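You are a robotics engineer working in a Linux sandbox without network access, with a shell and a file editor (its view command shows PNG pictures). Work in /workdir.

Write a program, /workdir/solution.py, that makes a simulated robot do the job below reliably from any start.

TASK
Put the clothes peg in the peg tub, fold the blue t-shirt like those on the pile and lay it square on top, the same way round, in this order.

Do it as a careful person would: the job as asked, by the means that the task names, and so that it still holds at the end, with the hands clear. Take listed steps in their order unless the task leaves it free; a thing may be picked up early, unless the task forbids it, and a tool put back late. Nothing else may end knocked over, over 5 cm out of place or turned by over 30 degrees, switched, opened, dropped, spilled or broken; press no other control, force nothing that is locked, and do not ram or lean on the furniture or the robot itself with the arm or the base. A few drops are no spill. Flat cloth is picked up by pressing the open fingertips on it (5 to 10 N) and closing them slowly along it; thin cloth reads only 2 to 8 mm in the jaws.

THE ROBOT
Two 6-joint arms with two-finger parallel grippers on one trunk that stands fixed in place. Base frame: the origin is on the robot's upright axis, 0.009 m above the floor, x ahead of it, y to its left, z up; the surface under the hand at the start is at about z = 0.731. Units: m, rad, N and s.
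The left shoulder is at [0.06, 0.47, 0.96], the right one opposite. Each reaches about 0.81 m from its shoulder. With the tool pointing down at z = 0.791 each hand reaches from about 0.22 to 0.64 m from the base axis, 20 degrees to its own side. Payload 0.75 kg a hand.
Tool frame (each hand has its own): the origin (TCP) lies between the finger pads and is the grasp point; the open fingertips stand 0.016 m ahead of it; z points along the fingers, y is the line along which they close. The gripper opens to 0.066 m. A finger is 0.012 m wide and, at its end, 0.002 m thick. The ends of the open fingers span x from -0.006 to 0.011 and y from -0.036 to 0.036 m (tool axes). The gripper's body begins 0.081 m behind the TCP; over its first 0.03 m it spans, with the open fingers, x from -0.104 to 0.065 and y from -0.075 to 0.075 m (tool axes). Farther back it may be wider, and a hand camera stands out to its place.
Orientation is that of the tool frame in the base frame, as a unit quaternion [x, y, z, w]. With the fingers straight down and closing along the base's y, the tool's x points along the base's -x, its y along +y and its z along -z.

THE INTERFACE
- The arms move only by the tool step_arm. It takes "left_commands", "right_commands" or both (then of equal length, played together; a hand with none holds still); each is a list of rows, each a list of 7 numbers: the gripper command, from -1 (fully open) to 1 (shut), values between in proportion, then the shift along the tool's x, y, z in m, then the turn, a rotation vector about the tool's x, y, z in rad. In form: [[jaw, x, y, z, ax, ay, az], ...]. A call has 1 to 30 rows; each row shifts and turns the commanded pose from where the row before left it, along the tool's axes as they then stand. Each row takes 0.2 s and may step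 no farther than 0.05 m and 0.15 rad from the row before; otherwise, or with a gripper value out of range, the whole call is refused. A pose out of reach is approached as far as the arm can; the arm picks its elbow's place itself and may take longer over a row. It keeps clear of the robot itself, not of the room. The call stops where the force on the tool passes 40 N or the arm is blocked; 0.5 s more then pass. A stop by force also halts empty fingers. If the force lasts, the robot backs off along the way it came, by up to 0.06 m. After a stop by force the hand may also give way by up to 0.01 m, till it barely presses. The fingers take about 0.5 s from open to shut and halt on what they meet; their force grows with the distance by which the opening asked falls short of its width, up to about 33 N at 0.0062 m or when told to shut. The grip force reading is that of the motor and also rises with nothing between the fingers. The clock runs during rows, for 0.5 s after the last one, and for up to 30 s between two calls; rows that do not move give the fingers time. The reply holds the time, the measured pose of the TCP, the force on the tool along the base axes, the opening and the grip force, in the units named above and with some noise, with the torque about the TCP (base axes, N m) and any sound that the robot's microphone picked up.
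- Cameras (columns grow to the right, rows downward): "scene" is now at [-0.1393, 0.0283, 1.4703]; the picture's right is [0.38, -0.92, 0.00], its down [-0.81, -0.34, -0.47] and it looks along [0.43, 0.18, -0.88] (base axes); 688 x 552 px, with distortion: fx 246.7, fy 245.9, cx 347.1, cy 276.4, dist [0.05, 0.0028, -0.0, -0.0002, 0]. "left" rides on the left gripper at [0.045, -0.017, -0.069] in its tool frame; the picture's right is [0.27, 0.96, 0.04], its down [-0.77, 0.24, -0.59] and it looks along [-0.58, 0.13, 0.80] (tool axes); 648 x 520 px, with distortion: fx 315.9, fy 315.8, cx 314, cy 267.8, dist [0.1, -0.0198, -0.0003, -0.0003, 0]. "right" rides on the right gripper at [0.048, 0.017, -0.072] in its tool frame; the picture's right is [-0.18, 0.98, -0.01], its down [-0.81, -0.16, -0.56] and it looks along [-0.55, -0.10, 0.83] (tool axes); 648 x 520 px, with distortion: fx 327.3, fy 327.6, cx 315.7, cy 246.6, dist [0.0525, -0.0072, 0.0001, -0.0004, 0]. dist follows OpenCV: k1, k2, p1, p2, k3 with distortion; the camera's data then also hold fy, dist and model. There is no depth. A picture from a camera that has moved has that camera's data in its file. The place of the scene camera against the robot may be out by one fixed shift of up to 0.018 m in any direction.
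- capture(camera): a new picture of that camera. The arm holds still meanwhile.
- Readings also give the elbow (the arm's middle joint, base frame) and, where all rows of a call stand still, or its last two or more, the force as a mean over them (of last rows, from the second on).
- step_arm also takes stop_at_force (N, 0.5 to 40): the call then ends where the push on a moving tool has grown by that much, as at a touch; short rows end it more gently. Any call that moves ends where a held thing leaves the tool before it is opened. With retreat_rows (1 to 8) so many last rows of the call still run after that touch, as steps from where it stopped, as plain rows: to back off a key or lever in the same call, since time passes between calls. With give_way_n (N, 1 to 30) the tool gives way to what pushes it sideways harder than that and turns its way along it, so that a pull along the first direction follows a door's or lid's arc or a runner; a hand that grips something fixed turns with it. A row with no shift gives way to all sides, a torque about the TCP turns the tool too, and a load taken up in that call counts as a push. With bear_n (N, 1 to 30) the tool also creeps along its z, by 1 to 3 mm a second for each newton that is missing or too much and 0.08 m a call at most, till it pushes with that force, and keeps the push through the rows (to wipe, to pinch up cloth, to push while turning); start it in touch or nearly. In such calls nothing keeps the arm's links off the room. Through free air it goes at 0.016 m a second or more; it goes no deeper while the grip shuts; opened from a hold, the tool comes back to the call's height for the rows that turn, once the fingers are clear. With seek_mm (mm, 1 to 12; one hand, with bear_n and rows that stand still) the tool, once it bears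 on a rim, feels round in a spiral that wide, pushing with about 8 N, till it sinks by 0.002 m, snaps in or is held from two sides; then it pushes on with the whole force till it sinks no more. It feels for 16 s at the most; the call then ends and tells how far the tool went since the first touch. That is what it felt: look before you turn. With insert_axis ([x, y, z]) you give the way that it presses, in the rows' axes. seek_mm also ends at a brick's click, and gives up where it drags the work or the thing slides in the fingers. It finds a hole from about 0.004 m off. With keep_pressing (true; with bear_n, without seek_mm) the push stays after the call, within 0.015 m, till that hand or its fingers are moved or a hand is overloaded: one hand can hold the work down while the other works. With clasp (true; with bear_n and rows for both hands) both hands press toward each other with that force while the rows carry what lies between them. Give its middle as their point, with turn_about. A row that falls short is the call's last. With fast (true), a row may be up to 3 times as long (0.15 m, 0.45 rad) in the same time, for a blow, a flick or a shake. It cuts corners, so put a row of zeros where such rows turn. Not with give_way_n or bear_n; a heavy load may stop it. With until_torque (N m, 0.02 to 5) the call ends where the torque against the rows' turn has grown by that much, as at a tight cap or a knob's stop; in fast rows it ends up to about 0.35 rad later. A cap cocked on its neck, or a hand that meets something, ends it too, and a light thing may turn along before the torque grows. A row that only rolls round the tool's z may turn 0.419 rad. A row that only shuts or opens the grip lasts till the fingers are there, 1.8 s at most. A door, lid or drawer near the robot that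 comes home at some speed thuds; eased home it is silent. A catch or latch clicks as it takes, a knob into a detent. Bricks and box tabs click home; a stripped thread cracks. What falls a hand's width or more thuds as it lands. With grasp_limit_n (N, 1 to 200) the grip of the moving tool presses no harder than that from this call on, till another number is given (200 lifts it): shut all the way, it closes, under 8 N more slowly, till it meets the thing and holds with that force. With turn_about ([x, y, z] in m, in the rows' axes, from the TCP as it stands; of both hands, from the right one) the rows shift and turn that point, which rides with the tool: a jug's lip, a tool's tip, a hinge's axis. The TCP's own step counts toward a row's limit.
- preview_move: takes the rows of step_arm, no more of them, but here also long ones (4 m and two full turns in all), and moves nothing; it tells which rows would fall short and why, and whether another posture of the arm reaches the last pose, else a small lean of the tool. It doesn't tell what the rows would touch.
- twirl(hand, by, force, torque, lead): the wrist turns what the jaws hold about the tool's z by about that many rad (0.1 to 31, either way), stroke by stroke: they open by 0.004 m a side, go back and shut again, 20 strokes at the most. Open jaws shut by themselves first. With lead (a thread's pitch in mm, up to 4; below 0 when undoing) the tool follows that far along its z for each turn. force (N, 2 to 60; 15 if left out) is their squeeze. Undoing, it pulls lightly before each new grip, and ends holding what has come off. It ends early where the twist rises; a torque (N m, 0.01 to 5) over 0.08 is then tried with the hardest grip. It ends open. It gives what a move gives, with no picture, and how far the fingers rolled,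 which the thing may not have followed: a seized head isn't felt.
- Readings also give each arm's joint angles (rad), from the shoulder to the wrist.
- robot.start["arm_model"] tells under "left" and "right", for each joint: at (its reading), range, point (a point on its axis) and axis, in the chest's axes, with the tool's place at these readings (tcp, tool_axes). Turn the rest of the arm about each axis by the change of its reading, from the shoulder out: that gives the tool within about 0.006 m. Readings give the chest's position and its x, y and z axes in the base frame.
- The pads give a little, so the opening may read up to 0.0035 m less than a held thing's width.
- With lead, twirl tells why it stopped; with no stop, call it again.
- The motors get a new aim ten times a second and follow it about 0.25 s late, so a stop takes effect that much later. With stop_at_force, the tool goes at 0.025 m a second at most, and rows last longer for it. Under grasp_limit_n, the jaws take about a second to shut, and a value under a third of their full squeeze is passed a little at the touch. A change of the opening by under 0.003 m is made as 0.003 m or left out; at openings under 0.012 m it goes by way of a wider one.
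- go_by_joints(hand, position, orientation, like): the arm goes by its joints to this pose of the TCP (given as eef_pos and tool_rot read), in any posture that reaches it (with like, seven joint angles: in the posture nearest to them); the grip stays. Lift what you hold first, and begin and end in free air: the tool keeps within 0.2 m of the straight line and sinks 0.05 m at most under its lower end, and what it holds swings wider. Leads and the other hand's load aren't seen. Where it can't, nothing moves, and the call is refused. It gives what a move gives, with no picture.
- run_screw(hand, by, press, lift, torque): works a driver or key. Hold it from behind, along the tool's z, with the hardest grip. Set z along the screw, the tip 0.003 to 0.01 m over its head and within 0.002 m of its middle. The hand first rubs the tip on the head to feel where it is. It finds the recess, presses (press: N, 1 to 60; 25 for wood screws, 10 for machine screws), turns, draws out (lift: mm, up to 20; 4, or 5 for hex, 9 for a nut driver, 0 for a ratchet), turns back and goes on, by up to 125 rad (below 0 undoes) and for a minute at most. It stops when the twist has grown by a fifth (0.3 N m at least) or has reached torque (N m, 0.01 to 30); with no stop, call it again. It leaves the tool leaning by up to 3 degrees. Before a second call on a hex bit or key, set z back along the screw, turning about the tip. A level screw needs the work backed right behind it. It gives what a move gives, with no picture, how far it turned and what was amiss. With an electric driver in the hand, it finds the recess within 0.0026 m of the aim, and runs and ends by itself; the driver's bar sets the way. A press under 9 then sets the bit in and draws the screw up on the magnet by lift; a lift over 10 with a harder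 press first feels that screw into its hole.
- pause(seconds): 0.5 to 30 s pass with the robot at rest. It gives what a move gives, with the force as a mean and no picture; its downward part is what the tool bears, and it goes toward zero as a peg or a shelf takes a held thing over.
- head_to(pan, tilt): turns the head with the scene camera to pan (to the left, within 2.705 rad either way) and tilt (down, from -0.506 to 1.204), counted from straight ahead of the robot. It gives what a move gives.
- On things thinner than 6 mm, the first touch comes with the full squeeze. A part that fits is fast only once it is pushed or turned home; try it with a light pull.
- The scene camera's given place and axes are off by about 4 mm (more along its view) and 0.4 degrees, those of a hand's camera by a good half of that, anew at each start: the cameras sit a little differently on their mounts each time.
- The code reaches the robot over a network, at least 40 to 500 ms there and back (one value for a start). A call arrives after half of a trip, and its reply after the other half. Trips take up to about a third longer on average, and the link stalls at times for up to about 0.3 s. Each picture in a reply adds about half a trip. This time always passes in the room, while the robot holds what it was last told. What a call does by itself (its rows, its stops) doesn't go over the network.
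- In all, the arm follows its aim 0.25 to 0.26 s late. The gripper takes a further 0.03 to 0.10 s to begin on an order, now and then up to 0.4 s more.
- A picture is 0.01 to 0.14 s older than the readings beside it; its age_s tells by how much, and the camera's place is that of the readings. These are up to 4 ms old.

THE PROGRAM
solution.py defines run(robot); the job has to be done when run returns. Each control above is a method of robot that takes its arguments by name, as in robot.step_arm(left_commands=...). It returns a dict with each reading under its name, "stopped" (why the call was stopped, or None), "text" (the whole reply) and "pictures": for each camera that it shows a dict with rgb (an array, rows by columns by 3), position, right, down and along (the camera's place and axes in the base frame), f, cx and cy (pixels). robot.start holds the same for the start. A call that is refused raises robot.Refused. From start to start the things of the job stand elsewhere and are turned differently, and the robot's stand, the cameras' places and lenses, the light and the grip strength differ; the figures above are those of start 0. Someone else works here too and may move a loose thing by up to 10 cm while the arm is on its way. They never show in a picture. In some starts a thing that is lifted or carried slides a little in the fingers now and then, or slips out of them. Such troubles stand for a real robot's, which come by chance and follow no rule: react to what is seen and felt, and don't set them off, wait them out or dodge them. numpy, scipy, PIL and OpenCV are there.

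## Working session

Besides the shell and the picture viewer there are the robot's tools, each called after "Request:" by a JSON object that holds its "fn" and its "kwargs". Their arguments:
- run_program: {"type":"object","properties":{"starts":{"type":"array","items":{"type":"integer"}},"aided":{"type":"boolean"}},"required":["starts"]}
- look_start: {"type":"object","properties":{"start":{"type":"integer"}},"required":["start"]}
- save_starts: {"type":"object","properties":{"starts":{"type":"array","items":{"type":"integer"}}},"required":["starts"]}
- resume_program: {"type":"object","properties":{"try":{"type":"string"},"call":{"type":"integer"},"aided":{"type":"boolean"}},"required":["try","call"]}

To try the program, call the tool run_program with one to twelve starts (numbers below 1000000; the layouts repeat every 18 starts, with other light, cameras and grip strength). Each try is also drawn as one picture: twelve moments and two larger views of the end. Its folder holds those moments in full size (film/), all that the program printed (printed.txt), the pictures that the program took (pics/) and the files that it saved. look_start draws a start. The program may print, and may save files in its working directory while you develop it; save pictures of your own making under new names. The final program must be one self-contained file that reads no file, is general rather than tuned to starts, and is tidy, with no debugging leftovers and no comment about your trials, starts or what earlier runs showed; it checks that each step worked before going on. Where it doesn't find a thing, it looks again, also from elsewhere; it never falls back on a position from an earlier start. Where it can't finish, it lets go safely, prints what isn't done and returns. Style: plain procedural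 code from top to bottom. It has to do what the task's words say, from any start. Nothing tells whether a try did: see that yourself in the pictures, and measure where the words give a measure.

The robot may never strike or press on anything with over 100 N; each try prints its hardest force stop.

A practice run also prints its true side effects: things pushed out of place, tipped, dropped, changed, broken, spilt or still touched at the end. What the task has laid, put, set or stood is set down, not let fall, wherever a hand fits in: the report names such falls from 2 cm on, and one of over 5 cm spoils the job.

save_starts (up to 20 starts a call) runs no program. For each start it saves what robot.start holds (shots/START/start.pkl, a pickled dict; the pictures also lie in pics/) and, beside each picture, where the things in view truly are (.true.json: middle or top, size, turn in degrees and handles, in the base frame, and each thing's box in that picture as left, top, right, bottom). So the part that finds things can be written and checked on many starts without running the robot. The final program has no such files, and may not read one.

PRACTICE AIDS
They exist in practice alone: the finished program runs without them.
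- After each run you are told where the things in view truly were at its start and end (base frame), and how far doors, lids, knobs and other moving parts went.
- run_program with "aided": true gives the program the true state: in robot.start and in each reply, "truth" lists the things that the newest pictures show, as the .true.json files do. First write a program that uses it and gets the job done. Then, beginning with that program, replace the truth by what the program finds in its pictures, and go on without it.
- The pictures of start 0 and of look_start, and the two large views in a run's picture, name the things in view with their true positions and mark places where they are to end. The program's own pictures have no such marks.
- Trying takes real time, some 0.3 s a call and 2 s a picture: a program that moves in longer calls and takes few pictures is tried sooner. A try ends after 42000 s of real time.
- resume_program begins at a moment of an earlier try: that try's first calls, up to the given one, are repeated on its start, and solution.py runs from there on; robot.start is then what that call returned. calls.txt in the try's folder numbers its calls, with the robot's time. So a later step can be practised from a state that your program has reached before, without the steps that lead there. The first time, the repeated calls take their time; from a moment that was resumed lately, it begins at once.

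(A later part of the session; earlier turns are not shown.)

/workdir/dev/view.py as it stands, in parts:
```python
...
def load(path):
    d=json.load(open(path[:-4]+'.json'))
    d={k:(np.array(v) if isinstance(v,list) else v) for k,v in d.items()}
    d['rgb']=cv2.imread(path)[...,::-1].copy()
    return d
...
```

Request:
{"fn": "run_program", "kwargs": {"starts": [2,6,24,42], "aided": true}}

```text
start 2: the program ran to its end; ended at 29 s after 30 calls; force stops 0; side effects: none; picture: runs/004_start2/film.png
truly, at the start (base frame, m): clothes peg middle [0.546, -0.133, 0.743], turned 3.0 degrees; peg tub top [0.541, 0.366, 0.739], turned -102.0 degrees; blue t-shirt middle [0.438, 0.065, 0.737], its own corners (two of the hem, then the upper outer ends) [[0.673, -0.096, 0.737], [0.666, 0.236, 0.737], [0.318, 0.315, 0.738], [0.328, -0.189, 0.738]], the middle of its top edge [0.235, 0.061, 0.737], 100% lying open; oil bottle middle [0.385, 0.476, 0.79], turned -104.0 degrees; shaker cap middle [0.246, 0.43, 0.745], turned -131.0 degrees; peg tub middle [0.541, 0.366, 0.754], turned -102.0 degrees; vinegar bottle middle [0.465, 0.481, 0.79], turned -73.0 degrees; folded yellow t-shirt middle [0.37, -0.349, 0.766], turned -97.0 degrees; folded white t-shirt middle [0.368, -0.352, 0.745], turned -100.0 degrees; shaker cap middle [0.225, 0.555, 0.745], turned -72.0 degrees
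truly, at the end (base frame, m): clothes peg middle [0.546, -0.133, 0.743], turned 3.0 degrees; peg tub top [0.541, 0.366, 0.739], turned -102.0 degrees; blue t-shirt middle [0.438, 0.065, 0.737], its own corners (two of the hem, then the upper outer ends) [[0.673, -0.096, 0.737], [0.666, 0.236, 0.737], [0.318, 0.315, 0.738], [0.328, -0.189, 0.738]], the middle of its top edge [0.235, 0.061, 0.737], 100% lying open; oil bottle middle [0.385, 0.476, 0.79], turned -104.0 degrees; vinegar bottle middle [0.465, 0.481, 0.79], turned -73.0 degrees; cruet stand middle [0.378, 0.609, 0.809], turned -89.0 degrees; pepper shaker middle [0.256, 0.617, 0.763], turned -100.0 degrees; shaker cap middle [0.246, 0.43, 0.745], turned -131.0 degrees; shaker cap middle [0.225, 0.555, 0.745], turned -72.0 degrees; red cap middle [0.538, 0.557, 0.746], turned -97.0 degrees; folded white t-shirt middle [0.368, -0.352, 0.745], turned -100.0 degrees; salt shaker middle [0.232, 0.678, 0.763], turned -50.0 degrees; folded yellow t-shirt middle [0.37, -0.349, 0.766], turned -97.0 degrees; green cap middle [0.527, 0.627, 0.746], turned -91.0 degrees; peg tub middle [0.541, 0.366, 0.754], turned -102.0 degrees
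.0, 1.414, -0.019, 1.14, 1.07]
[-0.05, 0, 0] t 14.4 right [0.3518, -0.0487, 0.8391] [0.004, 1.0, -0.014, 0.002] F [-1.2, -3.3, 0.6] w 0.066 0.1 None wall 8.8
      [0.972, 0.7, 0.0, 1.255, -0.019, 1.21, 0.986]
[0.05, 0, 0] t 15.3 right [0.3035, -0.0472, 0.8317] [-0.002, 1.0, -0.02, -0.001] F [1.3, 2.2, -1.0] w 0.066 0.1 None wall 9.4
      [1.056, 0.639, 0.0, 1.396, -0.019, 1.143, 1.059]
[0, 0.05, 0] t 16.3 right [0.3029, 0.0, 0.838] [-0.002, 1.0, -0.016, 0.003] F [-1.6, -2.9, 0.2] w 0.066 0.0 None wall 10.0
      [1.101, 0.764, 0.0, 1.138, -0.019, 1.264, 1.103]
[0, -0.05, 0] t 17.3 right [0.3033, -0.0462, 0.8308] [0.003, 1.0, -0.02, -0.001] F [1.4, 2.9, -0.4] w 0.066 0.0 None wall 10.6
      [1.058, 0.642, 0.0, 1.391, -0.019, 1.143, 1.07]
[0, -0.05, 0] t 18.3 right [0.3023, -0.0945, 0.8348] [0.003, 1.0, -0.017, -0.001] F [1.4, 2.8, -0.1] w 0.066 0.1 None wall 11.1
      [1.005, 0.51, 0.0, 1.618, -0.019, 1.045, 1.021]
[0, 0.05, 0] t 19.3 right [0.3018, -0.0492, 0.8386] [-0.001, 1.0, -0.014, 0.003] F [-1.5, -2.7, 0.4] w 0.066 0.0 None wall 12.0
      [1.056, 0.613, 0.0, 1.419, -0.019, 1.134, 1.063]
up4 t 20.1 right [0.3025, -0.0486, 0.8404] [0.0, 1.0, -0.017, 0.002] F [-1.3, -2.2, 0.0] w 0.066 0.0 None wall 12.4
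up4 t 20.9 right [0.3026, -0.0483, 0.843] [0.0, 1.0, -0.018, 0.001] F [-1.1, -2.0, 0.3] w 0.066 0.0 None wall 12.9
up4 t 21.7 right [0.3022, -0.0488, 0.8441] [0.0, 1.0, -0.021, -0.001] F [-0.1, -1.8, -0.4] w 0.066 0.1 None wall 13.3
up4 t 22.5 right [0.3016, -0.0501, 0.845] [0.0, 1.0, -0.024, -0.003] F [0.4, -0.5, -0.7] w 0.066 0.0 None wall 13.7
up4 t 23.3 right [0.3012, -0.0503, 0.8464] [0.0, 1.0, -0.026, -0.003] F [0.2, 0.1, -0.1] w 0.066 0.0 None wall 14.1
up4 t 24.1 right [0.3014, -0.0501, 0.8507] [0.0, 1.0, -0.026, -0.003] F [0.1, -0.1, -0.8] w 0.066 0.0 None wall 14.6
dn4 t 24.9 right [0.3023, -0.0484, 0.8509] [0.0, 1.0, -0.022, -0.002] F [0.1, 1.3, -0.2] w 0.066 0.1 None wall 15.3
dn4 t 25.7 right [0.303, -0.0469, 0.8508] [0.0, 1.0, -0.018, 0.001] F [0.0, -0.1, -0.2] w 0.066 0.1 None wall 15.8
dn4 t 26.5 right [0.3043, -0.0451, 0.8506] [0.0, 1.0, -0.013, 0.004] F [0.9, 0.6, 0.1] w 0.066 0.0 None wall 16.2
dn4 t 27.2 right [0.3039, -0.0456, 0.8487] [0.0, 1.0, -0.012, 0.004] F [0.8, 1.7, -0.3] w 0.066 0.1 None wall 16.6
dn4 t 28.0 right [0.3046, -0.0445, 0.8475] [0.0, 1.0, -0.01, 0.005] F [0.3, -0.3, 0.8] w 0.066 0.0 None wall 17.0
dn4 t 28.8 right [0.305, -0.0439, 0.8439] [0.0, 1.0, -0.009, 0.006] F [0.2, 0.5, 1.0] w 0.066 0.1 None wall 17.4

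start 6: the program ran to its end; ended at 19 s after 12 calls; force stops 0; side effects: none; picture: runs/004_start6/film.png
truly, at the start (base frame, m): clothes peg middle [0.554, -0.206, 0.743], turned 8.0 degrees; peg tub top [0.588, 0.268, 0.738], turned -111.0 degrees; blue t-shirt middle [0.446, 0.02, 0.736], its own corners (two of the hem, then the upper outer ends) [[0.664, -0.163, 0.736], [0.689, 0.169, 0.736], [0.351, 0.281, 0.737], [0.312, -0.222, 0.737]], the middle of its top edge [0.243, 0.036, 0.736], 100% lying open; oil bottle middle [0.404, 0.397, 0.788], turned -90.0 degrees; vinegar bottle middle [0.507, 0.378, 0.788], turned -96.0 degrees; peg tub middle [0.588, 0.268, 0.754], turned -111.0 degrees; folded yellow t-shirt middle [0.366, -0.365, 0.765], turned -94.0 degrees; shaker cap middle [0.282, 0.401, 0.744], turned -75.0 degrees; folded white t-shirt middle [0.364, -0.362, 0.744], turned -97.0 degrees; red cap middle [0.531, 0.445, 0.745], turned -39.0 degrees; shaker cap middle [0.3, 0.518, 0.744], turned -109.0 degrees
truly, at the end (base frame, m): clothes peg middle [0.554, -0.206, 0.743], turned 8.0 degrees; peg tub top [0.588, 0.268, 0.738], turned -111.0 degrees; blue t-shirt middle [0.446, 0.02, 0.736], its own corners (two of the hem, then the upper outer ends) [[0.664, -0.163, 0.736], [0.689, 0.169, 0.736], [0.351, 0.281, 0.737], [0.312, -0.222, 0.737]], the middle of its top edge [0.243, 0.036, 0.736], 100% lying open; oil bottle middle [0.404, 0.397, 0.788], turned -90.0 degrees; peg tub middle [0.588, 0.268, 0.754], turned -111.0 degrees; pepper shaker middle [0.326, 0.576, 0.761], turned -94.0 degrees; shaker cap middle [0.3, 0.518, 0.744], turned -109.0 degrees; cruet stand middle [0.439, 0.568, 0.806], turned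 -94.0 degrees; shaker cap middle [0.282, 0.401, 0.744], turned -75.0 degrees; vinegar bottle middle [0.507, 0.378, 0.788], turned -96.0 degrees; salt shaker middle [0.319, 0.661, 0.761], turned -53.0 degrees; red cap middle [0.531, 0.445, 0.745], turned -39.0 degrees; green cap middle [0.597, 0.562, 0.745], turned -118.0 degrees
wall0 5454.181632518768
go [0.35 0.5  1.  ] t 3.8 left [0.3523, 0.4974, 0.9972] [-0.003, 1.0, -0.005, -0.003] F [2.1, -0.5, 0.4] w 0.0659 0.1 None wall 2.0
go [0.248 0.036 0.8  ] t 7.1 right [0.2509, 0.0334, 0.8013] [-0.701, 0.706, 0.035, 0.091] F [-1.4, -2.6, 0.3] w 0.05 0.0 None wall 3.7
bear t 9.9 right [0.2534, 0.0402, 0.7698] [-0.702, 0.705, 0.035, 0.092] F [-1.7, -2.4, 1.3] w 0.05 0.1 None wall 5.4
close t 11.9 right [0.2539, 0.042, 0.7688] [-0.703, 0.704, 0.037, 0.094] F [-1.3, -3.5, 3.7] w 0.0 26.2 None wall 7.0
go [0.303 0.036 0.9  ] t 13.8 right [0.2977, 0.0347, 0.8823] [-0.703, 0.706, 0.035, 0.077] F [0.0, 0.2, -1.1] w 0.0 26.0 None wall 8.8
go [0.443 0.036 0.96 ] t 15.9 right [0.4457, 0.0357, 0.9746] [-0.624, 0.738, 0.081, 0.244] F [-3.0, -4.4, -0.5] w 0.0 25.6 None wall 9.9
go [0.573 0.036 0.85 ] t 18.2 right [0.5686, 0.0392, 0.8475] [-0.51, 0.745, 0.088, 0.422] F [-2.9, -3.2, 0.3] w 0.0 26.1 None wall 11.6
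wall1 5466.573727846146

start 24: the program ran to its end; ended at 17 s after 12 calls; force stops 0; side effects: none; picture: runs/004_start24/film.png
truly, at the start (base frame, m): clothes peg middle [0.554, -0.206, 0.743], turned 8.0 degrees; peg tub top [0.588, 0.268, 0.738], turned -111.0 degrees; blue t-shirt middle [0.446, 0.02, 0.736], its own corners (two of the hem, then the upper outer ends) [[0.664, -0.163, 0.736], [0.689, 0.169, 0.736], [0.351, 0.281, 0.737], [0.312, -0.222, 0.737]], the middle of its top edge [0.243, 0.036, 0.736], 100% lying open; folded yellow t-shirt middle [0.366, -0.365, 0.765], turned -94.0 degrees; folded white t-shirt middle [0.364, -0.362, 0.744], turned -97.0 degrees; oil bottle middle [0.404, 0.397, 0.788], turned -90.0 degrees; shaker cap middle [0.282, 0.401, 0.744], turned -75.0 degrees
truly, at the end (base frame, m): clothes peg middle [0.554, -0.206, 0.743], turned 8.0 degrees; peg tub top [0.588, 0.268, 0.738], turned -111.0 degrees; blue t-shirt middle [0.446, 0.02, 0.736], its own corners (two of the hem, then the upper outer ends) [[0.664, -0.163, 0.736], [0.689, 0.169, 0.736], [0.351, 0.281, 0.737], [0.312, -0.222, 0.737]], the middle of its top edge [0.243, 0.036, 0.736], 100% lying open; peg tub middle [0.588, 0.268, 0.754], turned -111.0 degrees; oil bottle middle [0.404, 0.397, 0.788], turned -90.0 degrees; pepper shaker middle [0.326, 0.576, 0.761], turned -94.0 degrees; shaker cap middle [0.3, 0.518, 0.744], turned -109.0 degrees; shaker cap middle [0.282, 0.401, 0.744], turned -75.0 degrees; cruet stand middle [0.439, 0.568, 0.806], turned -94.0 degrees; vinegar bottle middle [0.507, 0.378, 0.788], turned -96.0 degrees; salt shaker middle [0.319, 0.661, 0.761], turned -53.0 degrees; red cap middle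 [0.531, 0.445, 0.745], turned -39.0 degrees; green cap middle [0.597, 0.562, 0.745], turned -118.0 degrees
wall0 5453.966651678085
go [0.35 0.5  1.  ] t 4.0 left [0.3459, 0.4975, 0.9982] [-0.001, 1.0, -0.007, -0.004] F [-1.6, 0.0, 1.1] w 0.0659 0.2 None wall 2.1
go [0.248 0.036 0.8  ] t 7.2 right [0.2514, 0.0314, 0.8008] [-0.701, 0.707, 0.033, 0.09] F [-1.1, -2.6, 0.1] w 0.05 0.0 None wall 3.7
bear t 9.8 right [0.2536, 0.0379, 0.7694] [-0.702, 0.706, 0.034, 0.091] F [0.2, -2.5, 0.6] w 0.05 0.0 None wall 5.5
close t 11.6 right [0.2546, 0.041, 0.7687] [-0.703, 0.704, 0.035, 0.094] F [-0.7, -5.5, 5.2] w 0.0 21.0 None wall 7.1
go [0.303 0.036 0.9  ] t 13.3 right [0.3002, 0.0336, 0.8795] [-0.702, 0.707, 0.034, 0.076] F [0.4, -0.6, -1.8] w 0.0 20.3 None wall 8.6
go [0.443 0.036 0.96 ] t 15.0 right [0.4422, 0.0357, 0.9768] [-0.624, 0.738, 0.081, 0.243] F [-3.1, -2.6, -1.1] w 0.0 20.7 None wall 9.7
go [0.573 0.036 0.85 ] t 16.8 right [0.5721, 0.0411, 0.8501] [-0.509, 0.744, 0.091, 0.424] F [-2.1, -2.0, 0.4] w 0.0 20.4 None wall 11.4
wall1 5465.960221529007

start 42: the program ran to its end; ended at 18 s after 12 calls; force stops 0; side effects: none; picture: runs/004_start42/film.png
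truly, at the start (base frame, m): clothes peg middle [0.554, -0.206, 0.743], turned 8.0 degrees; peg tub top [0.588, 0.268, 0.738], turned -111.0 degrees; blue t-shirt middle [0.446, 0.02, 0.736], its own corners (two of the hem, then the upper outer ends) [[0.664, -0.163, 0.736], [0.689, 0.169, 0.736], [0.351, 0.281, 0.737], [0.312, -0.222, 0.737]], the middle of its top edge [0.243, 0.036, 0.736], 100% lying open; folded yellow t-shirt middle [0.366, -0.365, 0.765], turned -94.0 degrees; folded white t-shirt middle [0.364, -0.362, 0.744], turned -97.0 degrees; oil bottle middle [0.404, 0.397, 0.788], turned -90.0 degrees; shaker cap middle [0.282, 0.401, 0.744], turned -75.0 degrees; vinegar bottle middle [0.507, 0.378, 0.788], turned -96.0 degrees; peg tub middle [0.588, 0.268, 0.754], turned -111.0 degrees
truly, at the end (base frame, m): clothes peg middle [0.554, -0.206, 0.743], turned 8.0 degrees; peg tub top [0.588, 0.268, 0.738], turned -111.0 degrees; blue t-shirt middle [0.446, 0.02, 0.736], its own corners (two of the hem, then the upper outer ends) [[0.664, -0.163, 0.736], [0.689, 0.169, 0.736], [0.351, 0.281, 0.737], [0.312, -0.222, 0.737]], the middle of its top edge [0.243, 0.036, 0.736], 100% lying open; peg tub middle [0.588, 0.268, 0.754], turned -111.0 degrees; oil bottle middle [0.404, 0.397, 0.788], turned -90.0 degrees; pepper shaker middle [0.326, 0.576, 0.761], turned -94.0 degrees; shaker cap middle [0.3, 0.518, 0.744], turned -109.0 degrees; cruet stand middle [0.439, 0.568, 0.806], turned -94.0 degrees; shaker cap middle [0.282, 0.401, 0.744], turned -75.0 degrees; vinegar bottle middle [0.507, 0.378, 0.788], turned -96.0 degrees; salt shaker middle [0.319, 0.661, 0.761], turned -53.0 degrees; red cap middle [0.531, 0.445, 0.745], turned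 -39.0 degrees; green cap middle [0.597, 0.562, 0.745], turned -118.0 degrees
wall0 5454.316947221756
go [0.35 0.5  1.  ] t 3.8 left [0.3493, 0.4968, 0.9998] [-0.001, 1.0, -0.007, 0.0] F [-0.5, 0.5, 0.6] w 0.0661 0.1 None wall 2.0
go [0.248 0.036 0.8  ] t 7.2 right [0.2507, 0.0331, 0.8011] [-0.701, 0.706, 0.036, 0.09] F [0.0, -1.9, 0.8] w 0.05 0.0 None wall 3.8
bear t 10.0 right [0.2528, 0.0393, 0.77] [-0.702, 0.705, 0.037, 0.091] F [-0.7, -3.2, 0.7] w 0.05 0.1 None wall 5.6
close t 11.9 right [0.2531, 0.0414, 0.7685] [-0.703, 0.704, 0.039, 0.093] F [-2.0, -4.3, 4.5] w 0.0 15.5 None wall 7.3
go [0.303 0.036 0.9  ] t 13.9 right [0.3016, 0.0352, 0.8804] [-0.704, 0.705, 0.034, 0.078] F [-0.1, -0.8, -0.4] w 0.0 15.6 None wall 9.0
go [0.443 0.036 0.96 ] t 15.6 right [0.441, 0.0336, 0.9748] [-0.623, 0.74, 0.08, 0.242] F [-1.8, -4.1, -0.1] w 0.0 15.9 None wall 10.2
go [0.573 0.036 0.85 ] t 17.8 right [0.571, 0.0401, 0.8497] [-0.509, 0.744, 0.088, 0.424] F [-2.3, -2.1, -0.6] w 0.0 15.2 None wall 11.9
wall1 5466.999060153961
```

```bash
cd /workdir; cut -c1-600 runs/004_start2/printed.txt | head -26; python3 -c "
import pkgutil;print([m.name for m in pkgutil.iter_modules() if 'site-packages' in str(m.module_finder)])"
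```

```text
wall0 5437.560602903366
go [0.35 0.5  1.  ] t 3.3 left [0.351, 0.4994, 0.9987] [-0.003, 1.0, -0.004, -0.002] F [1.9, 0.4, 0.6] w 0.066 0.0 None wall 1.7
{'stopped': None, 'text': 'every row is in reach', 'every row is in reach': '', 'truth': [{'name': 'clothes peg', 'centre': [0.546, -0.133, 0.743], 'size': [0.079, 0.022, 0.016], 'yaw': 3.0, 'tilt': 0, 'foot_top_z': [0.735, 0.751]}, {'name': 'peg tub', 'top': [0.541, 0.366, 0.739], 'size': [0.076, 0.104], 'yaw': -102.0}, {'name': 'blue t-shirt', 'centre': [0.438, 0.065, 0.737], 'corners': [[0.328, -0.189, 0.738], [0.673, -0.096, 0.737], [0.666, 0.236, 0.737], [0.318, 0.315, 0.738]], 'top_z': 0.742, 'own_corners': [[0.673, -0.096, 0.737], [0.666, 0.236, 0.737], [0.318, 0.315, 0.738], [0.328, -0
right hand would fall short: row 1, 2 (row 1: the arm is stretched; short by 0.075 m and 0.0 rad; no clear posture reaches the last pose from here)
go [ 0.3  -0.04  0.85] t 7.3 right [0.2996, -0.0486, 0.8362] [-0.001, 1.0, -0.014, 0.002] F [-0.7, -2.7, 0.6] w 0.066 0.1 None wall 4.1
every row is in reach
[0, 0, 0.05] t 8.4 right [0.3036, -0.0422, 0.7928] [-0.002, 1.0, -0.009, 0.005] F [0.4, 0.4, 0.7] w 0.066 0.1 None wall 5.1
      [1.059, 0.703, 0.0, 1.422, -0.019, 1.026, 1.066]
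[0, 0, -0.05] t 9.4 right [0.3004, -0.0484, 0.8258] [-0.001, 1.0, -0.024, -0.003] F [-0.2, 0.2, -1.1] w 0.066 0.0 None wall 5.7
      [1.059, 0.648, 0.0, 1.401, -0.019, 1.14, 1.066]
[0, 0, -0.05] t 10.4 right [0.3016, -0.0465, 0.8757] [0.001, 1.0, -0.025, -0.004] F [-0.4, -0.2, 0.1] w 0.066 0.1 None wall 6.2
      [1.059, 0.583, 0.0, 1.337, -0.019, 1.271, 1.066]
[0, 0, 0.05] t 11.4 right [0.3035, -0.0432, 0.8449] [0.0, 1.0, -0.009, 0.005] F [-0.2, 0.7, 0.2] w 0.066 0.0 None wall 6.8
      [1.059, 0.613, 0.0, 1.393, -0.019, 1.147, 1.066]
[0.05, 0, 0] t 12.4 right [0.255, -0.0473, 0.8318] [-0.002, 1.0, -0.02, 0.001] F [1.3, 2.9, -1.5] w 0.066 0.1 None wall 7.4
      [1.147, 0.571, 0.0, 1.52, -0.019, 1.087, 1.152]
[-0.05, 0, 0] t 13.4 right [0.3025, -0.0488, 0.8407] [0.004, 1.0, -0.014, 0.003] F [-1.5, -2.4, 0.6] w 0.066 0.1 None wall 8.2
      [1.056, 0.611, 0.0, 1.414, -0.019, 1.14, 1.07]
[-0.05, 0, 0] t 14.4 right [0.3518, -0.0487, 0.8391] [0.004, 1.0, -0.014, 0.002] F [-1.2, -3.3, 0.6] w 0.066 0.1 None wall 8.8
      [0.972, 0.7, 0.0, 1.255, -0.019, 1.21, 0.986]
[0.05, 0, 0] t 15.3 right [0.3035, -0.0472, 0.8317] [-0.002, 1.0, -0.02, -0.001] F [1.3, 2.2, -1.0] w 0.066 0.1 None wall 9.4
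      [1.056, 0.639, 0.0, 1.396, -0.019, 1.143, 1.059]
[0, 0.05, 0] t 16.3 right [0.3029, 0.0, 0.838] [-0.002, 1.0, -0.016, 0.003] F [-1.6, -2.9, 0.2] w 0.066 0.0 None wall 10.0
      [1.101, 0.764, 0.0, 1.138, -0.019, 1.264, 1.103]
[0, -0.05, 0] t 17.3 right [0.3033, -0.0462, 0.8308] [0.003, 1.0, -0.02, -0.001] F [1.4, 2.9, -0.4] w 0.066 0.0 None wall 10.6
      [1.058, 0.642, 0.0, 1.391, -0.019, 1.143, 1.07]
['OpenGL', 'PIL', 'absl', 'etils', 'fsspec', 'glfw', 'importlib_resources', 'mujoco', 'numpy', 'scipy', 'typing_extensions', 'zipp']
```

```bash
cd /workdir; cat > dev/lib1.py <<'E'
import numpy as np, cv2, time, pickle
from scipy.spatial.transform import Rotation as Rot

HANDS = ('left', 'right')
S = {'log': []}
SH = {'left': np.array([0.06, 0.47, 0.96]), 'right': np.array([0.06, -0.47, 0.96])}
V = lambda *a: np.array(a, float)

def log(*a):
    with open('log.txt', 'a') as f:
        print(*a, file=f)

def init(robot):
    S['robot'] = robot; S['r'] = robot.start; S['t0'] = time.time()
    S['cmd'] = {h: pose(h) for h in HANDS}
    S['jaw'] = {h: (1.0 if robot.start[h + '_gripper_width'] < 0.02 else jaw_of(robot.start[h + '_gripper_width'])) for h in HANDS}

def jaw_of(w):
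    return float(np.clip(1 - 2 * w / 0.066, -1, 1))

def thing(name, r=None):
    return [t for t in (r or S['robot'].start)['truth'] if t['name'] == name][-1]

def pose(h):
    r = S['r']
    return np.array(r[h + '_eef_pos']), Rot.from_quat(r[h + '_tool_rot'])

def down(yaw=0.0, lean=0.0, lean_dir=0.0):
    R = Rot.from_euler('z', yaw) * Rot.from_quat([0, 1, 0, 0])
    ax = np.array([np.sin(lean_dir), -np.cos(lean_dir), 0])
    return Rot.from_rotvec(ax * lean) * R

def show(tag, hs):
    r = S['r']
    for h in hs:
        p, R = pose(h); c, C = S['cmd'][h]
        log('%-8s t%5.1f %s' % (tag, r['time_s'], h[0]), 'p', np.round(p * 1000).astype(int), 'err', np.round((p - c) * 1000).astype(int), np.round(np.degrees((R * C.inv()).as_rotvec()), 1), 'F', r[h + '_ft_force'], 'w', r[h + '_gripper_width'], r['stopped'] or '', 'wall %.0f' % (time.time() - S['t0']))

def move(tag='move', step=0.04, n=None, kw={}, **paths):
    """paths: hand -> list of (p, R, jaw); None keeps"""
    rows = {h: [] for h in paths}
    for k in range(len(next(iter(paths.values())))):
        legs = {}
        m = n or 1
        for h in paths:
            p, R, j = (list(paths[h][k]) + [None, None])[:3]
            p0, R0 = S['cmd'][h]
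            p = p0 if p is None else np.array(p, float); R = R0 if R is None else R; j = S['jaw'][h] if j is None else j
            rv = (R0.inv() * R).as_rotvec()
            legs[h] = (p0, R0, p - p0, rv, S['jaw'][h], j)
            m = int(max(m, np.ceil(np.linalg.norm(p - p0) / step), np.ceil(np.linalg.norm(rv) / 0.14)))
            S['cmd'][h] = (p, R); S['jaw'][h] = j
        for h, (p0, R0, d, rv, j0, j) in legs.items():
            for i in range(m):
                R = R0 * Rot.from_rotvec(rv * i / m)
                rows[h].append([float(j0 + (j - j0) * (i + 1) / m)] + list(map(float, R.inv().apply(d / m))) + list(map(float, rv / m)))
    N = len(next(iter(rows.values())))
    for i in range(0, N, 30):
        S['r'] = S['robot'].step_arm(**{h + '_commands': rows[h][i:i + 30] for h in rows}, **kw)
        if S['r']['stopped']:
            log(S['r']['text']); break
    S['log'].append((tag, {h: (S['cmd'][h][0], S['cmd'][h][1].as_quat()) for h in HANDS}, {k: v for k, v in S['r'].items() if k not in ('pictures',)}))
    pickle.dump(S['log'], open('log.pkl', 'wb'))
    show(tag, paths)

def snap(*cams):
    for c in cams:
        r = S['robot'].capture(camera=c)
    return r
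E
cat dev/lib1.py > solution.py; cat >> solution.py <<'E'

def run(robot):
    init(robot)
    n=np.array(thing('blue t-shirt')['neck']); zt=thing('clothes peg')['foot_top_z'][0]
    robot.head_to(pan=0.0,tilt=0.95)
    if abs(n[1]-0.061)>0.003:
        rng=np.random.default_rng(int(n[1]*1e3)%1000)
        for i in range(70):
            P={}
            for h,s in (('left',1),('right',-1)):
                while True:
                    p=V(rng.uniform(.25,.65),-s*rng.uniform(-.45,-.16),rng.uniform(.92,1.1) if h=='left' else rng.uniform(.85,1.05))
                    if i%2: p=S['cmd'][h][0]+V(0,0,rng.choice([-.03,.03]))
                    d=p-SH[h]; az=np.arctan2(d[1],d[0])
                    R=down(az+rng.uniform(-1,1),rng.uniform(0,.8),az+rng.uniform(-.6,.6))
                    if i%2: R=S['cmd'][h][1]; break
                    w=p-R.apply([0,0,.2])
                    if 0.3<np.linalg.norm(w-SH[h])<0.575: break
                P[h]=[(p,R)]
            move(**P)
        return
    move(left=[([0.35,0.5,1.0],down())])
    R=down(np.pi/2,0.2,np.pi/2)
    move(right=[([n[0]+0.01,n[1],0.80],R,jaw_of(0.04))])
    for z in (0.03,0.02,0.01,0.0,-0.01):
        move('z%.2f'%z,right=[([n[0]+0.01,n[1],zt+0.016+z],)])
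    snap('right')
    move('close',n=4,right=[(None,None,1)])
    snap('right')
    move(right=[([n[0]+0.06,n[1],0.90],),([n[0]+0.2,n[1],0.96],down(1.4,0.5,1.0))])
    snap('scene')
    move(right=[([n[0]+0.35,n[1],0.87],down(1.2,1.0,0.8))])
    snap('scene')
E
```

```text
(no output)
```

Request:
{"fn": "run_program", "kwargs": {"starts": [2,6,7,12], "aided": true}}

```text
start 2: the program ran to its end; ended at 18 s after 15 calls; force stops 0; side effects: none; picture: runs/005_start2/film.png
truly, at the start (base frame, m): clothes peg middle [0.546, -0.133, 0.743], turned 3.0 degrees; peg tub top [0.541, 0.366, 0.739], turned -102.0 degrees; blue t-shirt middle [0.438, 0.065, 0.737], its own corners (two of the hem, then the upper outer ends) [[0.673, -0.096, 0.737], [0.666, 0.236, 0.737], [0.318, 0.315, 0.738], [0.328, -0.189, 0.738]], the middle of its top edge [0.235, 0.061, 0.737], 100% lying open; oil bottle middle [0.385, 0.476, 0.79], turned -104.0 degrees; shaker cap middle [0.246, 0.43, 0.745], turned -131.0 degrees; peg tub middle [0.541, 0.366, 0.754], turned -102.0 degrees; vinegar bottle middle [0.465, 0.481, 0.79], turned -73.0 degrees; folded yellow t-shirt middle [0.37, -0.349, 0.766], turned -97.0 degrees; folded white t-shirt middle [0.368, -0.352, 0.745], turned -100.0 degrees; shaker cap middle [0.225, 0.555, 0.745], turned -72.0 degrees
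truly, at the end (base frame, m): clothes peg middle [0.546, -0.133, 0.743], turned 3.0 degrees; peg tub top [0.541, 0.366, 0.739], turned -102.0 degrees; blue t-shirt middle [0.438, 0.065, 0.737], its own corners (two of the hem, then the upper outer ends) [[0.673, -0.097, 0.737], [0.666, 0.236, 0.739], [0.318, 0.315, 0.739], [0.328, -0.189, 0.739]], the middle of its top edge [0.235, 0.061, 0.737], 100% lying open; oil bottle middle [0.385, 0.476, 0.79], turned -104.0 degrees; vinegar bottle middle [0.465, 0.481, 0.79], turned -73.0 degrees; cruet stand middle [0.378, 0.609, 0.809], turned -89.0 degrees; pepper shaker middle [0.256, 0.617, 0.763], turned -100.0 degrees; shaker cap middle [0.246, 0.43, 0.745], turned -131.0 degrees; shaker cap middle [0.225, 0.555, 0.745], turned -72.0 degrees; red cap middle [0.538, 0.557, 0.746], turned -97.0 degrees; salt shaker middle [0.232, 0.678, 0.763], turned -50.0 degrees; green cap middle [0.527, 0.627, 0.746], turned -91.0 degrees; peg tub middle [0.541, 0.366, 0.754], turned -102.0 degrees

start 6: the program ran to its end; ended at 124 s after 71 calls; force stops 0; side effects: none; picture: runs/005_start6/film.png
truly, at the start (base frame, m): clothes peg middle [0.554, -0.206, 0.743], turned 8.0 degrees; peg tub top [0.588, 0.268, 0.738], turned -111.0 degrees; blue t-shirt middle [0.446, 0.02, 0.736], its own corners (two of the hem, then the upper outer ends) [[0.664, -0.163, 0.736], [0.689, 0.169, 0.736], [0.351, 0.281, 0.737], [0.312, -0.222, 0.737]], the middle of its top edge [0.243, 0.036, 0.736], 100% lying open; oil bottle middle [0.404, 0.397, 0.788], turned -90.0 degrees; vinegar bottle middle [0.507, 0.378, 0.788], turned -96.0 degrees; peg tub middle [0.588, 0.268, 0.754], turned -111.0 degrees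; folded yellow t-shirt middle [0.366, -0.365, 0.765], turned -94.0 degrees; shaker cap middle [0.282, 0.401, 0.744], turned -75.0 degrees; folded white t-shirt middle [0.364, -0.362, 0.744], turned -97.0 degrees; red cap middle [0.531, 0.445, 0.745], turned -39.0 degrees; shaker cap middle [0.3, 0.518, 0.744], turned -109.0 degrees
truly, at the end (base frame, m): clothes peg middle [0.554, -0.206, 0.743], turned 8.0 degrees; peg tub top [0.588, 0.268, 0.738], turned -111.0 degrees; blue t-shirt middle [0.446, 0.02, 0.736], its own corners (two of the hem, then the upper outer ends) [[0.664, -0.163, 0.736], [0.689, 0.169, 0.736], [0.351, 0.281, 0.737], [0.312, -0.222, 0.737]], the middle of its top edge [0.243, 0.036, 0.736], 100% lying open; vinegar bottle middle [0.507, 0.378, 0.788], turned -96.0 degrees; red cap middle [0.531, 0.445, 0.745], turned -39.0 degrees; peg tub middle [0.588, 0.268, 0.754], turned -111.0 degrees; folded yellow t-shirt middle [0.366, -0.365, 0.765], turned -94.0 degrees; folded white t-shirt middle [0.364, -0.362, 0.744], turned -97.0 degrees; oil bottle middle [0.404, 0.397, 0.788], turned -90.0 degrees; green cap middle [0.597, 0.562, 0.745], turned -118.0 degrees; cruet leaflet middle [0.804, 0.635, 0.862], turned -94.0 degrees; cruet stand middle [0.439, 0.568, 0.806], turned -94.0 degrees; shaker cap middle [0.282, 0.401, 0.744], turned -75.0 degrees; pepper shaker middle [0.326, 0.576, 0.761], turned -94.0 degrees; shaker cap middle [0.3, 0.518, 0.744], turned -109.0 degrees

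start 7: the program ran to its end; ended at 143 s after 71 calls; force stops 0; side effects: none; picture: runs/005_start7/film.png
truly, at the start (base frame, m): clothes peg middle [0.531, -0.106, 0.747], turned -3.0 degrees; peg tub top [0.492, 0.349, 0.743], turned -72.0 degrees; blue t-shirt middle [0.413, 0.095, 0.741], its own corners (two of the hem, then the upper outer ends) [[0.656, -0.054, 0.74], [0.632, 0.278, 0.741], [0.28, 0.339, 0.742], [0.317, -0.165, 0.742]], the middle of its top edge [0.211, 0.081, 0.74], 100% lying open; peg tub middle [0.492, 0.349, 0.758], turned -72.0 degrees; folded yellow t-shirt middle [0.49, -0.296, 0.77], turned -76.0 degrees; folded white t-shirt middle [0.489, -0.287, 0.749], turned -79.0 degrees; oil bottle middle [0.293, 0.474, 0.795], turned -75.0 degrees; vinegar bottle middle [0.393, 0.504, 0.795], turned -79.0 degrees; shaker cap middle [0.236, 0.525, 0.749], turned -75.0 degrees
truly, at the end (base frame, m): clothes peg middle [0.531, -0.106, 0.747], turned -3.0 degrees; peg tub top [0.492, 0.349, 0.743], turned -72.0 degrees; blue t-shirt middle [0.413, 0.095, 0.741], its own corners (two of the hem, then the upper outer ends) [[0.656, -0.054, 0.74], [0.632, 0.278, 0.741], [0.28, 0.339, 0.742], [0.317, -0.165, 0.742]], the middle of its top edge [0.211, 0.081, 0.74], 100% lying open; folded yellow t-shirt middle [0.49, -0.296, 0.77], turned -76.0 degrees; folded white t-shirt middle [0.489, -0.287, 0.749], turned -79.0 degrees; oil bottle middle [0.293, 0.474, 0.795], turned -75.0 degrees; vinegar bottle middle [0.393, 0.504, 0.795], turned -79.0 degrees; peg tub middle [0.492, 0.349, 0.758], turned -72.0 degrees; shaker cap middle [0.236, 0.525, 0.749], turned -75.0 degrees; cruet stand middle [0.33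, 0.63, 0.814], turned -76.0 degrees; red cap middle [0.494, 0.567, 0.75], turned -41.0 degrees

start 12: the program ran to its end; ended at 112 s after 71 calls; force stops 0; side effects: none; picture: runs/005_start12/film.png
truly, at the start (base frame, m): clothes peg middle [0.462, -0.138, 0.746], turned 12.0 degrees; peg tub top [0.472, 0.372, 0.742], turned -57.0 degrees; blue t-shirt middle [0.41, 0.064, 0.74], its own corners (two of the hem, then the upper outer ends) [[0.65, -0.091, 0.74], [0.634, 0.242, 0.74], [0.284, 0.311, 0.741], [0.308, -0.193, 0.741]], the middle of its top edge [0.208, 0.055, 0.74], 100% lying open; peg tub middle [0.472, 0.372, 0.759], turned -57.0 degrees; vinegar bottle middle [0.427, 0.47, 0.788], turned -69.0 degrees; oil bottle middle [0.323, 0.46, 0.788], turned -103.0 degrees; folded yellow t-shirt middle [0.421, -0.323, 0.769], turned -84.0 degrees; folded white t-shirt middle [0.421, -0.318, 0.748], turned -87.0 degrees; red cap middle [0.464, 0.592, 0.748], turned -126.0 degrees; cruet stand middle [0.321, 0.615, 0.805], turned -97.0 degrees
truly, at the end (base frame, m): clothes peg middle [0.462, -0.138, 0.746], turned 12.0 degrees; peg tub top [0.472, 0.372, 0.742], turned -57.0 degrees; blue t-shirt middle [0.41, 0.064, 0.74], its own corners (two of the hem, then the upper outer ends) [[0.65, -0.091, 0.74], [0.634, 0.242, 0.74], [0.284, 0.311, 0.741], [0.308, -0.193, 0.741]], the middle of its top edge [0.208, 0.055, 0.74], 100% lying open; folded yellow t-shirt middle [0.421, -0.323, 0.769], turned -84.0 degrees; folded white t-shirt middle [0.421, -0.318, 0.748], turned -87.0 degrees; peg tub middle [0.472, 0.372, 0.759], turned -57.0 degrees; vinegar bottle middle [0.427, 0.47, 0.788], turned -69.0 degrees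; oil bottle middle [0.323, 0.46, 0.788], turned -103.0 degrees
```

```bash
cd /workdir; ls runs/005_start2; cat runs/005_start2/log.txt; tail -n 8 runs/005_start6/log.txt;tail -n 4 runs/005_start7/log.txt;tail -n 4 runs/005_start12/log.txt; python3 dev/view.py runs/005_start2 
```

```text
calls.txt
film
film.png
log.pkl
log.txt
pics
printed.txt
solution.py
move     t  3.3 l p [351 499 999] err [ 1 -1 -1] [-0.5  0.2  0.3] F [1.9, 0.4, 0.6] w 0.066  wall 2
move     t  7.7 r p [249  50 785] err [  4 -11 -15] [-2.1 -0.2 -0.5] F [-0.5, -3.1, 0.9] w 0.0398  wall 4
z0.03    t  8.5 r p [250  52 768] err [  5  -9 -13] [-1.9 -0.3 -0.4] F [-0.4, -1.6, 0.7] w 0.0398  wall 5
z0.02    t  9.3 r p [250  52 760] err [  5 -10 -11] [-1.9 -0.3 -0.4] F [-0.9, -1.3, 0.6] w 0.0398  wall 6
z0.01    t 10.1 r p [250  52 760] err [ 5 -9 -1] [-1.9 -0.3 -0.4] F [-1.3, -1.0, 1.5] w 0.0398  wall 7
z0.00    t 10.9 r p [250  52 760] err [ 5 -9  9] [-1.9 -0.3 -0.4] F [-0.8, -1.2, 0.9] w 0.0398  wall 8
z-0.01   t 11.7 r p [250  52 760] err [ 5 -9 19] [-1.9 -0.3 -0.4] F [-1.6, -1.5, 0.3] w 0.0398  wall 8
close    t 13.5 r p [250  52 759] err [ 5 -9 18] [-1.9 -0.3 -0.1] F [-0.7, -0.3, 0.5] w 0.0  wall 12
move     t 16.0 r p [434  60 977] err [-1 -2 17] [-2.5  0.1  0.1] F [-3.3, -4.6, -1.2] w 0.0  wall 15
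move     t 17.8 r p [584  55 885] err [-1 -6 15] [-2.5  1.   0.1] F [-3.8, -4.0, -0.2] w 0.0  wall 17
move     t120.0 l p [ 400  356 1005] err [-1 -2  4] [-0.4 -0.4  0.1] F [-0.1, -0.7, 0.8] w 0.0659  wall 69
move     t120.0 r p [ 459 -387  981] err [ 3  4 -4] [0.9 0.3 0.2] F [2.2, 0.7, 0.7] w 0.0659  wall 69
move     t120.9 l p [ 397  356 1022] err [-4 -2 -9] [-0.5  0.8 -0.4] F [0.2, 0.2, -0.4] w 0.0659  wall 69
move     t120.9 r p [ 454 -388 1005] err [ -1   3 -10] [0.7 1.  0.3] F [-0.8, 0.2, -0.5] w 0.0659  wall 69
move     t122.9 l p [ 615  372 1049] err [-5  2 -3] [-0.8  0.9  0.2] F [-2.8, 0.6, -2.0] w 0.0659  wall 70
move     t122.9 r p [ 596 -252  931] err [-4  2  0] [ 0.2  0.6 -0. ] F [-2.3, -0.2, -0.2] w 0.0659  wall 70
move     t123.9 l p [ 620  372 1026] err [0 2 4] [-0.8  0.   0.3] F [0.7, 0.5, 1.0] w 0.0659  wall 71
move     t123.9 r p [ 597 -250  945] err [ -3   4 -15] [0.4 1.8 0.3] F [0.2, 0.5, -0.6] w 0.0659  wall 71
move     t141.8 l p [ 323  369 1070] err [0 0 1] [-0.5 -0.6 -0.1] F [0.3, -0.8, 0.7] w 0.066  wall 78
move     t141.8 r p [ 626 -325  908] err [-3  5 -2] [ 0.9  0.5 -0.2] F [-3.1, -0.5, -0.4] w 0.066  wall 78
move     t142.9 l p [ 319  370 1090] err [-4  1 -8] [-0.5  0.3 -0.5] F [-0.6, 0.4, -1.3] w 0.066  wall 79
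move     t142.9 r p [ 626 -325  923] err [ -3   5 -17] [ 0.5  1.9 -0. ] F [-0.7, 0.2, -0.5] w 0.066  wall 79
move     t110.8 l p [ 440  224 1039] err [-3  4  1] [ 0.1  0.2 -0.6] F [-1.4, 1.5, -0.5] w 0.0661  wall 64
move     t110.8 r p [ 382 -321  860] err [-6  2  4] [0.4 0.2 0.5] F [-1.9, -0.2, 0.8] w 0.0661  wall 64
move     t111.5 l p [ 444  222 1015] err [1 2 7] [-0.2 -0.5 -0.1] F [0.9, -1.0, -0.6] w 0.0661  wall 65
move     t111.5 r p [ 383 -321  881] err [-5  2 -5] [0.2 0.8 0.1] F [-0.7, 0.5, -1.6] w 0.0661  wall 65
```

View /workdir/dev/t.png

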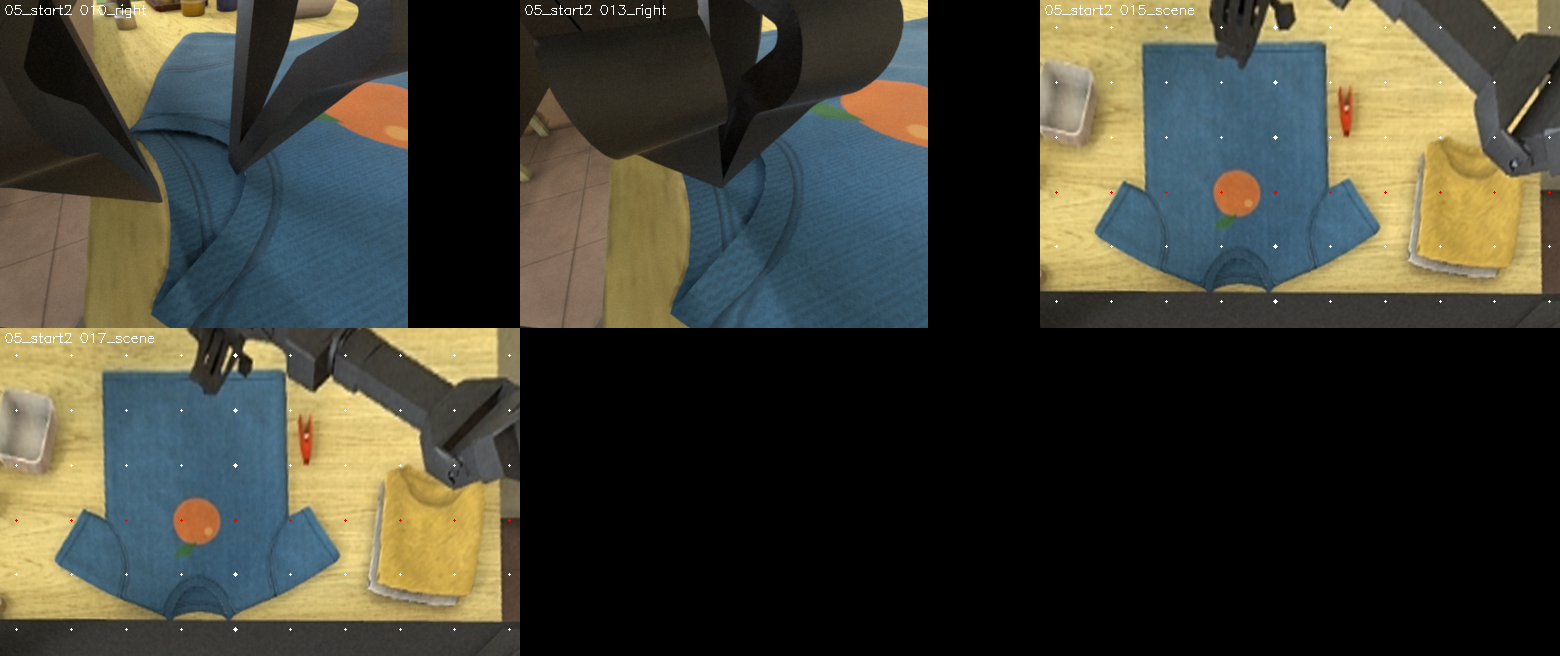

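```bash
cd /workdir; python3 -c "
import pickle
L=pickle.load(open('runs/005_start2/log.pkl','rb'))
for i in (3,4,5,7): print([l for l in L[i][2]['text'].split('\n') if not l.startswith(('left_','right_','chest','head'))])
print(L[5][2].keys())
"
cat > dev/kin.py <<'E'
import numpy as np
from scipy.spatial.transform import Rotation as Rot
SH = {'left': np.array([0.06, 0.47, 0.96]), 'right': np.array([0.06, -0.47, 0.96])}
U=np.hypot(0.0595,0.3); A0=np.arctan2(0.0595,0.3); F=0.3; T=0.1997
def fk(h,q):
    R=Rot.from_euler('z',q[0]); p=SH[h].copy()
    R=R*Rot.from_euler('y',q[1]); p=p+R.apply([0.0595,0,0.3]); e=p
    R=R*Rot.from_euler('y',q[2]-np.pi/2); p=p+R.apply([F,0,0]); w=p
    R=R*Rot.from_euler('XYX',q[3:]); p=p+R.apply([T,0,0])
    return p,R*Rot.from_euler('y',np.pi/2),e,w
def ik(h,p,R):
    w=p-R.apply([0,0,T])-SH[h]; d=np.linalg.norm(w)
    q0=np.arctan2(w[1],w[0]); el=np.arctan2(np.hypot(w[0],w[1]),w[2])
    a=np.arccos(np.clip((U*U+d*d-F*F)/(2*U*d),-1,1)); b=np.arccos(np.clip((U*U+F*F-d*d)/(2*U*F),-1,1))
    q1=el-a-A0; q2=np.pi-b+A0
    Rw=(Rot.from_euler('z',q0)*Rot.from_euler('y',q1+q2-np.pi/2)).inv()*R*Rot.from_euler('y',-np.pi/2)
    return np.r_[q0,q1,q2,Rw.as_euler('XYX')]
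def joints(h,r):
    q=np.delete(np.array(r[h+'_joint angles']),2)
    return q*np.array([-1,1,1,-1,1,-1]) if h=='left' else q
E
cat > dev/sag.py <<'E'
import pickle,sys; sys.path.insert(0,'dev')
from kin import *
np.set_printoptions(precision=4,suppress=True,linewidth=150)
for run in ('005_start6','005_start7','005_start12'):
  L=pickle.load(open(f'runs/{run}/log.pkl','rb'))
  for h in ('left','right'):
    E=[];X=[];D=[];chk=[]
    for i in range(1,len(L)):
        p,q=L[i][1][h]; R=Rot.from_quat(q); p0,q0=L[i-1][1][h]; R0=Rot.from_quat(q0)
        qc=ik(h,p,R); qm=joints(h,L[i][2])
        chk.append(np.linalg.norm(fk(h,qm)[0]-L[i][2][h+'_eef_pos']))
        # play model
        f=np.linspace(0,1,20); rv=(R0.inv()*R).as_rotvec()
        tr=np.array([ik(h,p0+(p-p0)*t,R0*Rot.from_rotvec(rv*t)) for t in f])
        dq=tr[-1]-tr[-6] if i%2==0 else tr[-1]-tr[0]
        pp,_,e,w=fk(h,qc); r=lambda x:np.hypot(*(x-SH[h])[:2])
        re=0.0595*np.cos(qc[1])+0.3*np.sin(qc[1])
        E.append(qm-qc); D.append(dq); X.append([re,r(w)-re,r(pp)-r(w)])
    E=np.array(E);D=np.array(D);X=np.array(X)
    print(run,h,'fk',np.max(chk))
    for j in range(6):
        m=np.abs(D[:,j])>0.03
        A=np.c_[np.sign(D[m,j]),np.ones(m.sum()),X[m]] if j in(1,2,4) else np.c_[np.sign(D[m,j]),np.ones(m.sum())]
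        c=np.linalg.lstsq(A,E[m,j],rcond=None)[0]
        print('  ',j,m.sum(),c,'res %.4f'%np.std(E[m,j]-A@c))
E
python3 dev/sag.py
```

```text
['time_s: 9.3', "right joints allow a turn about the tool's z of: [2.967, -0.349]"]
['time_s: 10.1', "right hand out of reach, approached as far as the arm can: row 1 (row 1: the arm would meet the robot's body; short by 0.009 m and 0.0 rad)", "right joints allow a turn about the tool's z of: [2.967, -0.349]"]
['time_s: 10.9', "right hand out of reach, approached as far as the arm can: row 1 (row 1: the arm would meet the robot's body; short by 0.009 m and 0.0 rad)", "right joints allow a turn about the tool's z of: [2.967, -0.349]"]
['time_s: 13.5', "right joints allow a turn about the tool's z of: [2.967, -0.349]"]
dict_keys(['stopped', 'text', 'time_s', 'left_eef_pos', 'left_tool_rot', 'left_ft_force', 'left_moment', 'left_gripper_width', 'left_grip_force', 'left_joint angles', 'left_elbow', 'right_eef_pos', 'right_tool_rot', 'right_ft_force', 'right_moment', 'right_gripper_width', 'right_grip_force', 'right_joint angles', 'right_elbow', 'right hand out of reach, approached as far as the arm can', "right joints allow a turn about the tool's z of", 'chest position', 'chest axes', 'head pan, tilt', 'truth'])
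005_start6 left fk 0.0011836053764605965
   0 21 [-0.003  0.003] res 0.0036
   1 33 [-0.011   0.0334  0.0396 -0.1412  0.0458] res 0.0034
   2 65 [-0.0111  0.01   -0.0207 -0.0002 -0.0115] res 0.0056
   3 32 [-0.003  -0.0126] res 0.0082
   4 57 [-0.0057 -0.0252  0.027   0.0726  0.0345] res 0.0040
   5 43 [-0.007   0.0068] res 0.0059
005_start6 right fk 0.0011712096322229444
   0 23 [-0.0012 -0.0007] res 0.0035
   1 41 [-0.0115  0.015   0.0555 -0.0608 -0.0279] res 0.0037
   2 60 [-0.009  -0.0334 -0.0618  0.1515  0.0441] res 0.0059
   3 43 [-0.0042  0.0121] res 0.0100
   4 67 [-0.0051 -0.0174  0.0698  0.0133  0.0336] res 0.0043
   5 50 [-0.0068 -0.0011] res 0.0090
005_start7 left fk 0.0010422746526597012
   0 25 [-0.0024  0.0053] res 0.0037
   1 40 [-0.0102  0.0204  0.0414 -0.0935  0.0205] res 0.0047
   2 59 [-0.0117 -0.0232 -0.0293  0.1077  0.0022] res 0.0050
   3 31 [-0.0043 -0.0129] res 0.0090
   4 59 [-0.0054 -0.0285  0.0155  0.0888  0.0138] res 0.0052
   5 42 [-0.0072  0.0111] res 0.0072
005_start7 right fk 0.0011536432218459988
   0 21 [-0.004  -0.0024] res 0.0029
   1 49 [-0.0114  0.0034  0.0477 -0.0099 -0.003 ] res 0.0039
   2 61 [-0.0106 -0.015  -0.0549  0.0833  0.0169] res 0.0043
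   3 35 [-0.0006  0.0208] res 0.0097
   4 66 [-0.004  -0.01    0.0415  0.0066  0.0072] res 0.0052
   5 47 [-0.0071 -0.0165] res 0.0106
005_start12 left fk 0.0008095974546051404
   0 31 [-0.0033  0.0008] res 0.0042
   1 37 [-0.0085  0.0088  0.0327 -0.0578  0.0165] res 0.0053
   2 64 [-0.0103 -0.0088  0.0065  0.0388  0.0512] res 0.0072
   3 32 [-0.004   0.0003] res 0.0112
   4 64 [-0.0045  0.017  -0.0021 -0.0509 -0.0007] res 0.0062
   5 45 [-0.0085  0.0018] res 0.0096
005_start12 right fk 0.0010184160367267892
   0 23 [-0.0043 -0.0011] res 0.0047
   1 48 [-0.0124 -0.0203  0.0685  0.0496  0.0178] res 0.0045
   2 62 [-0.0089  0.0119 -0.0426 -0.0331  0.044 ] res 0.0070
   3 27 [-0.003   0.0155] res 0.0075
   4 61 [-0.004   0.0026  0.0295 -0.0019 -0.0192] res 0.0054
   5 39 [-0.0031 -0.0083] res 0.0077
```

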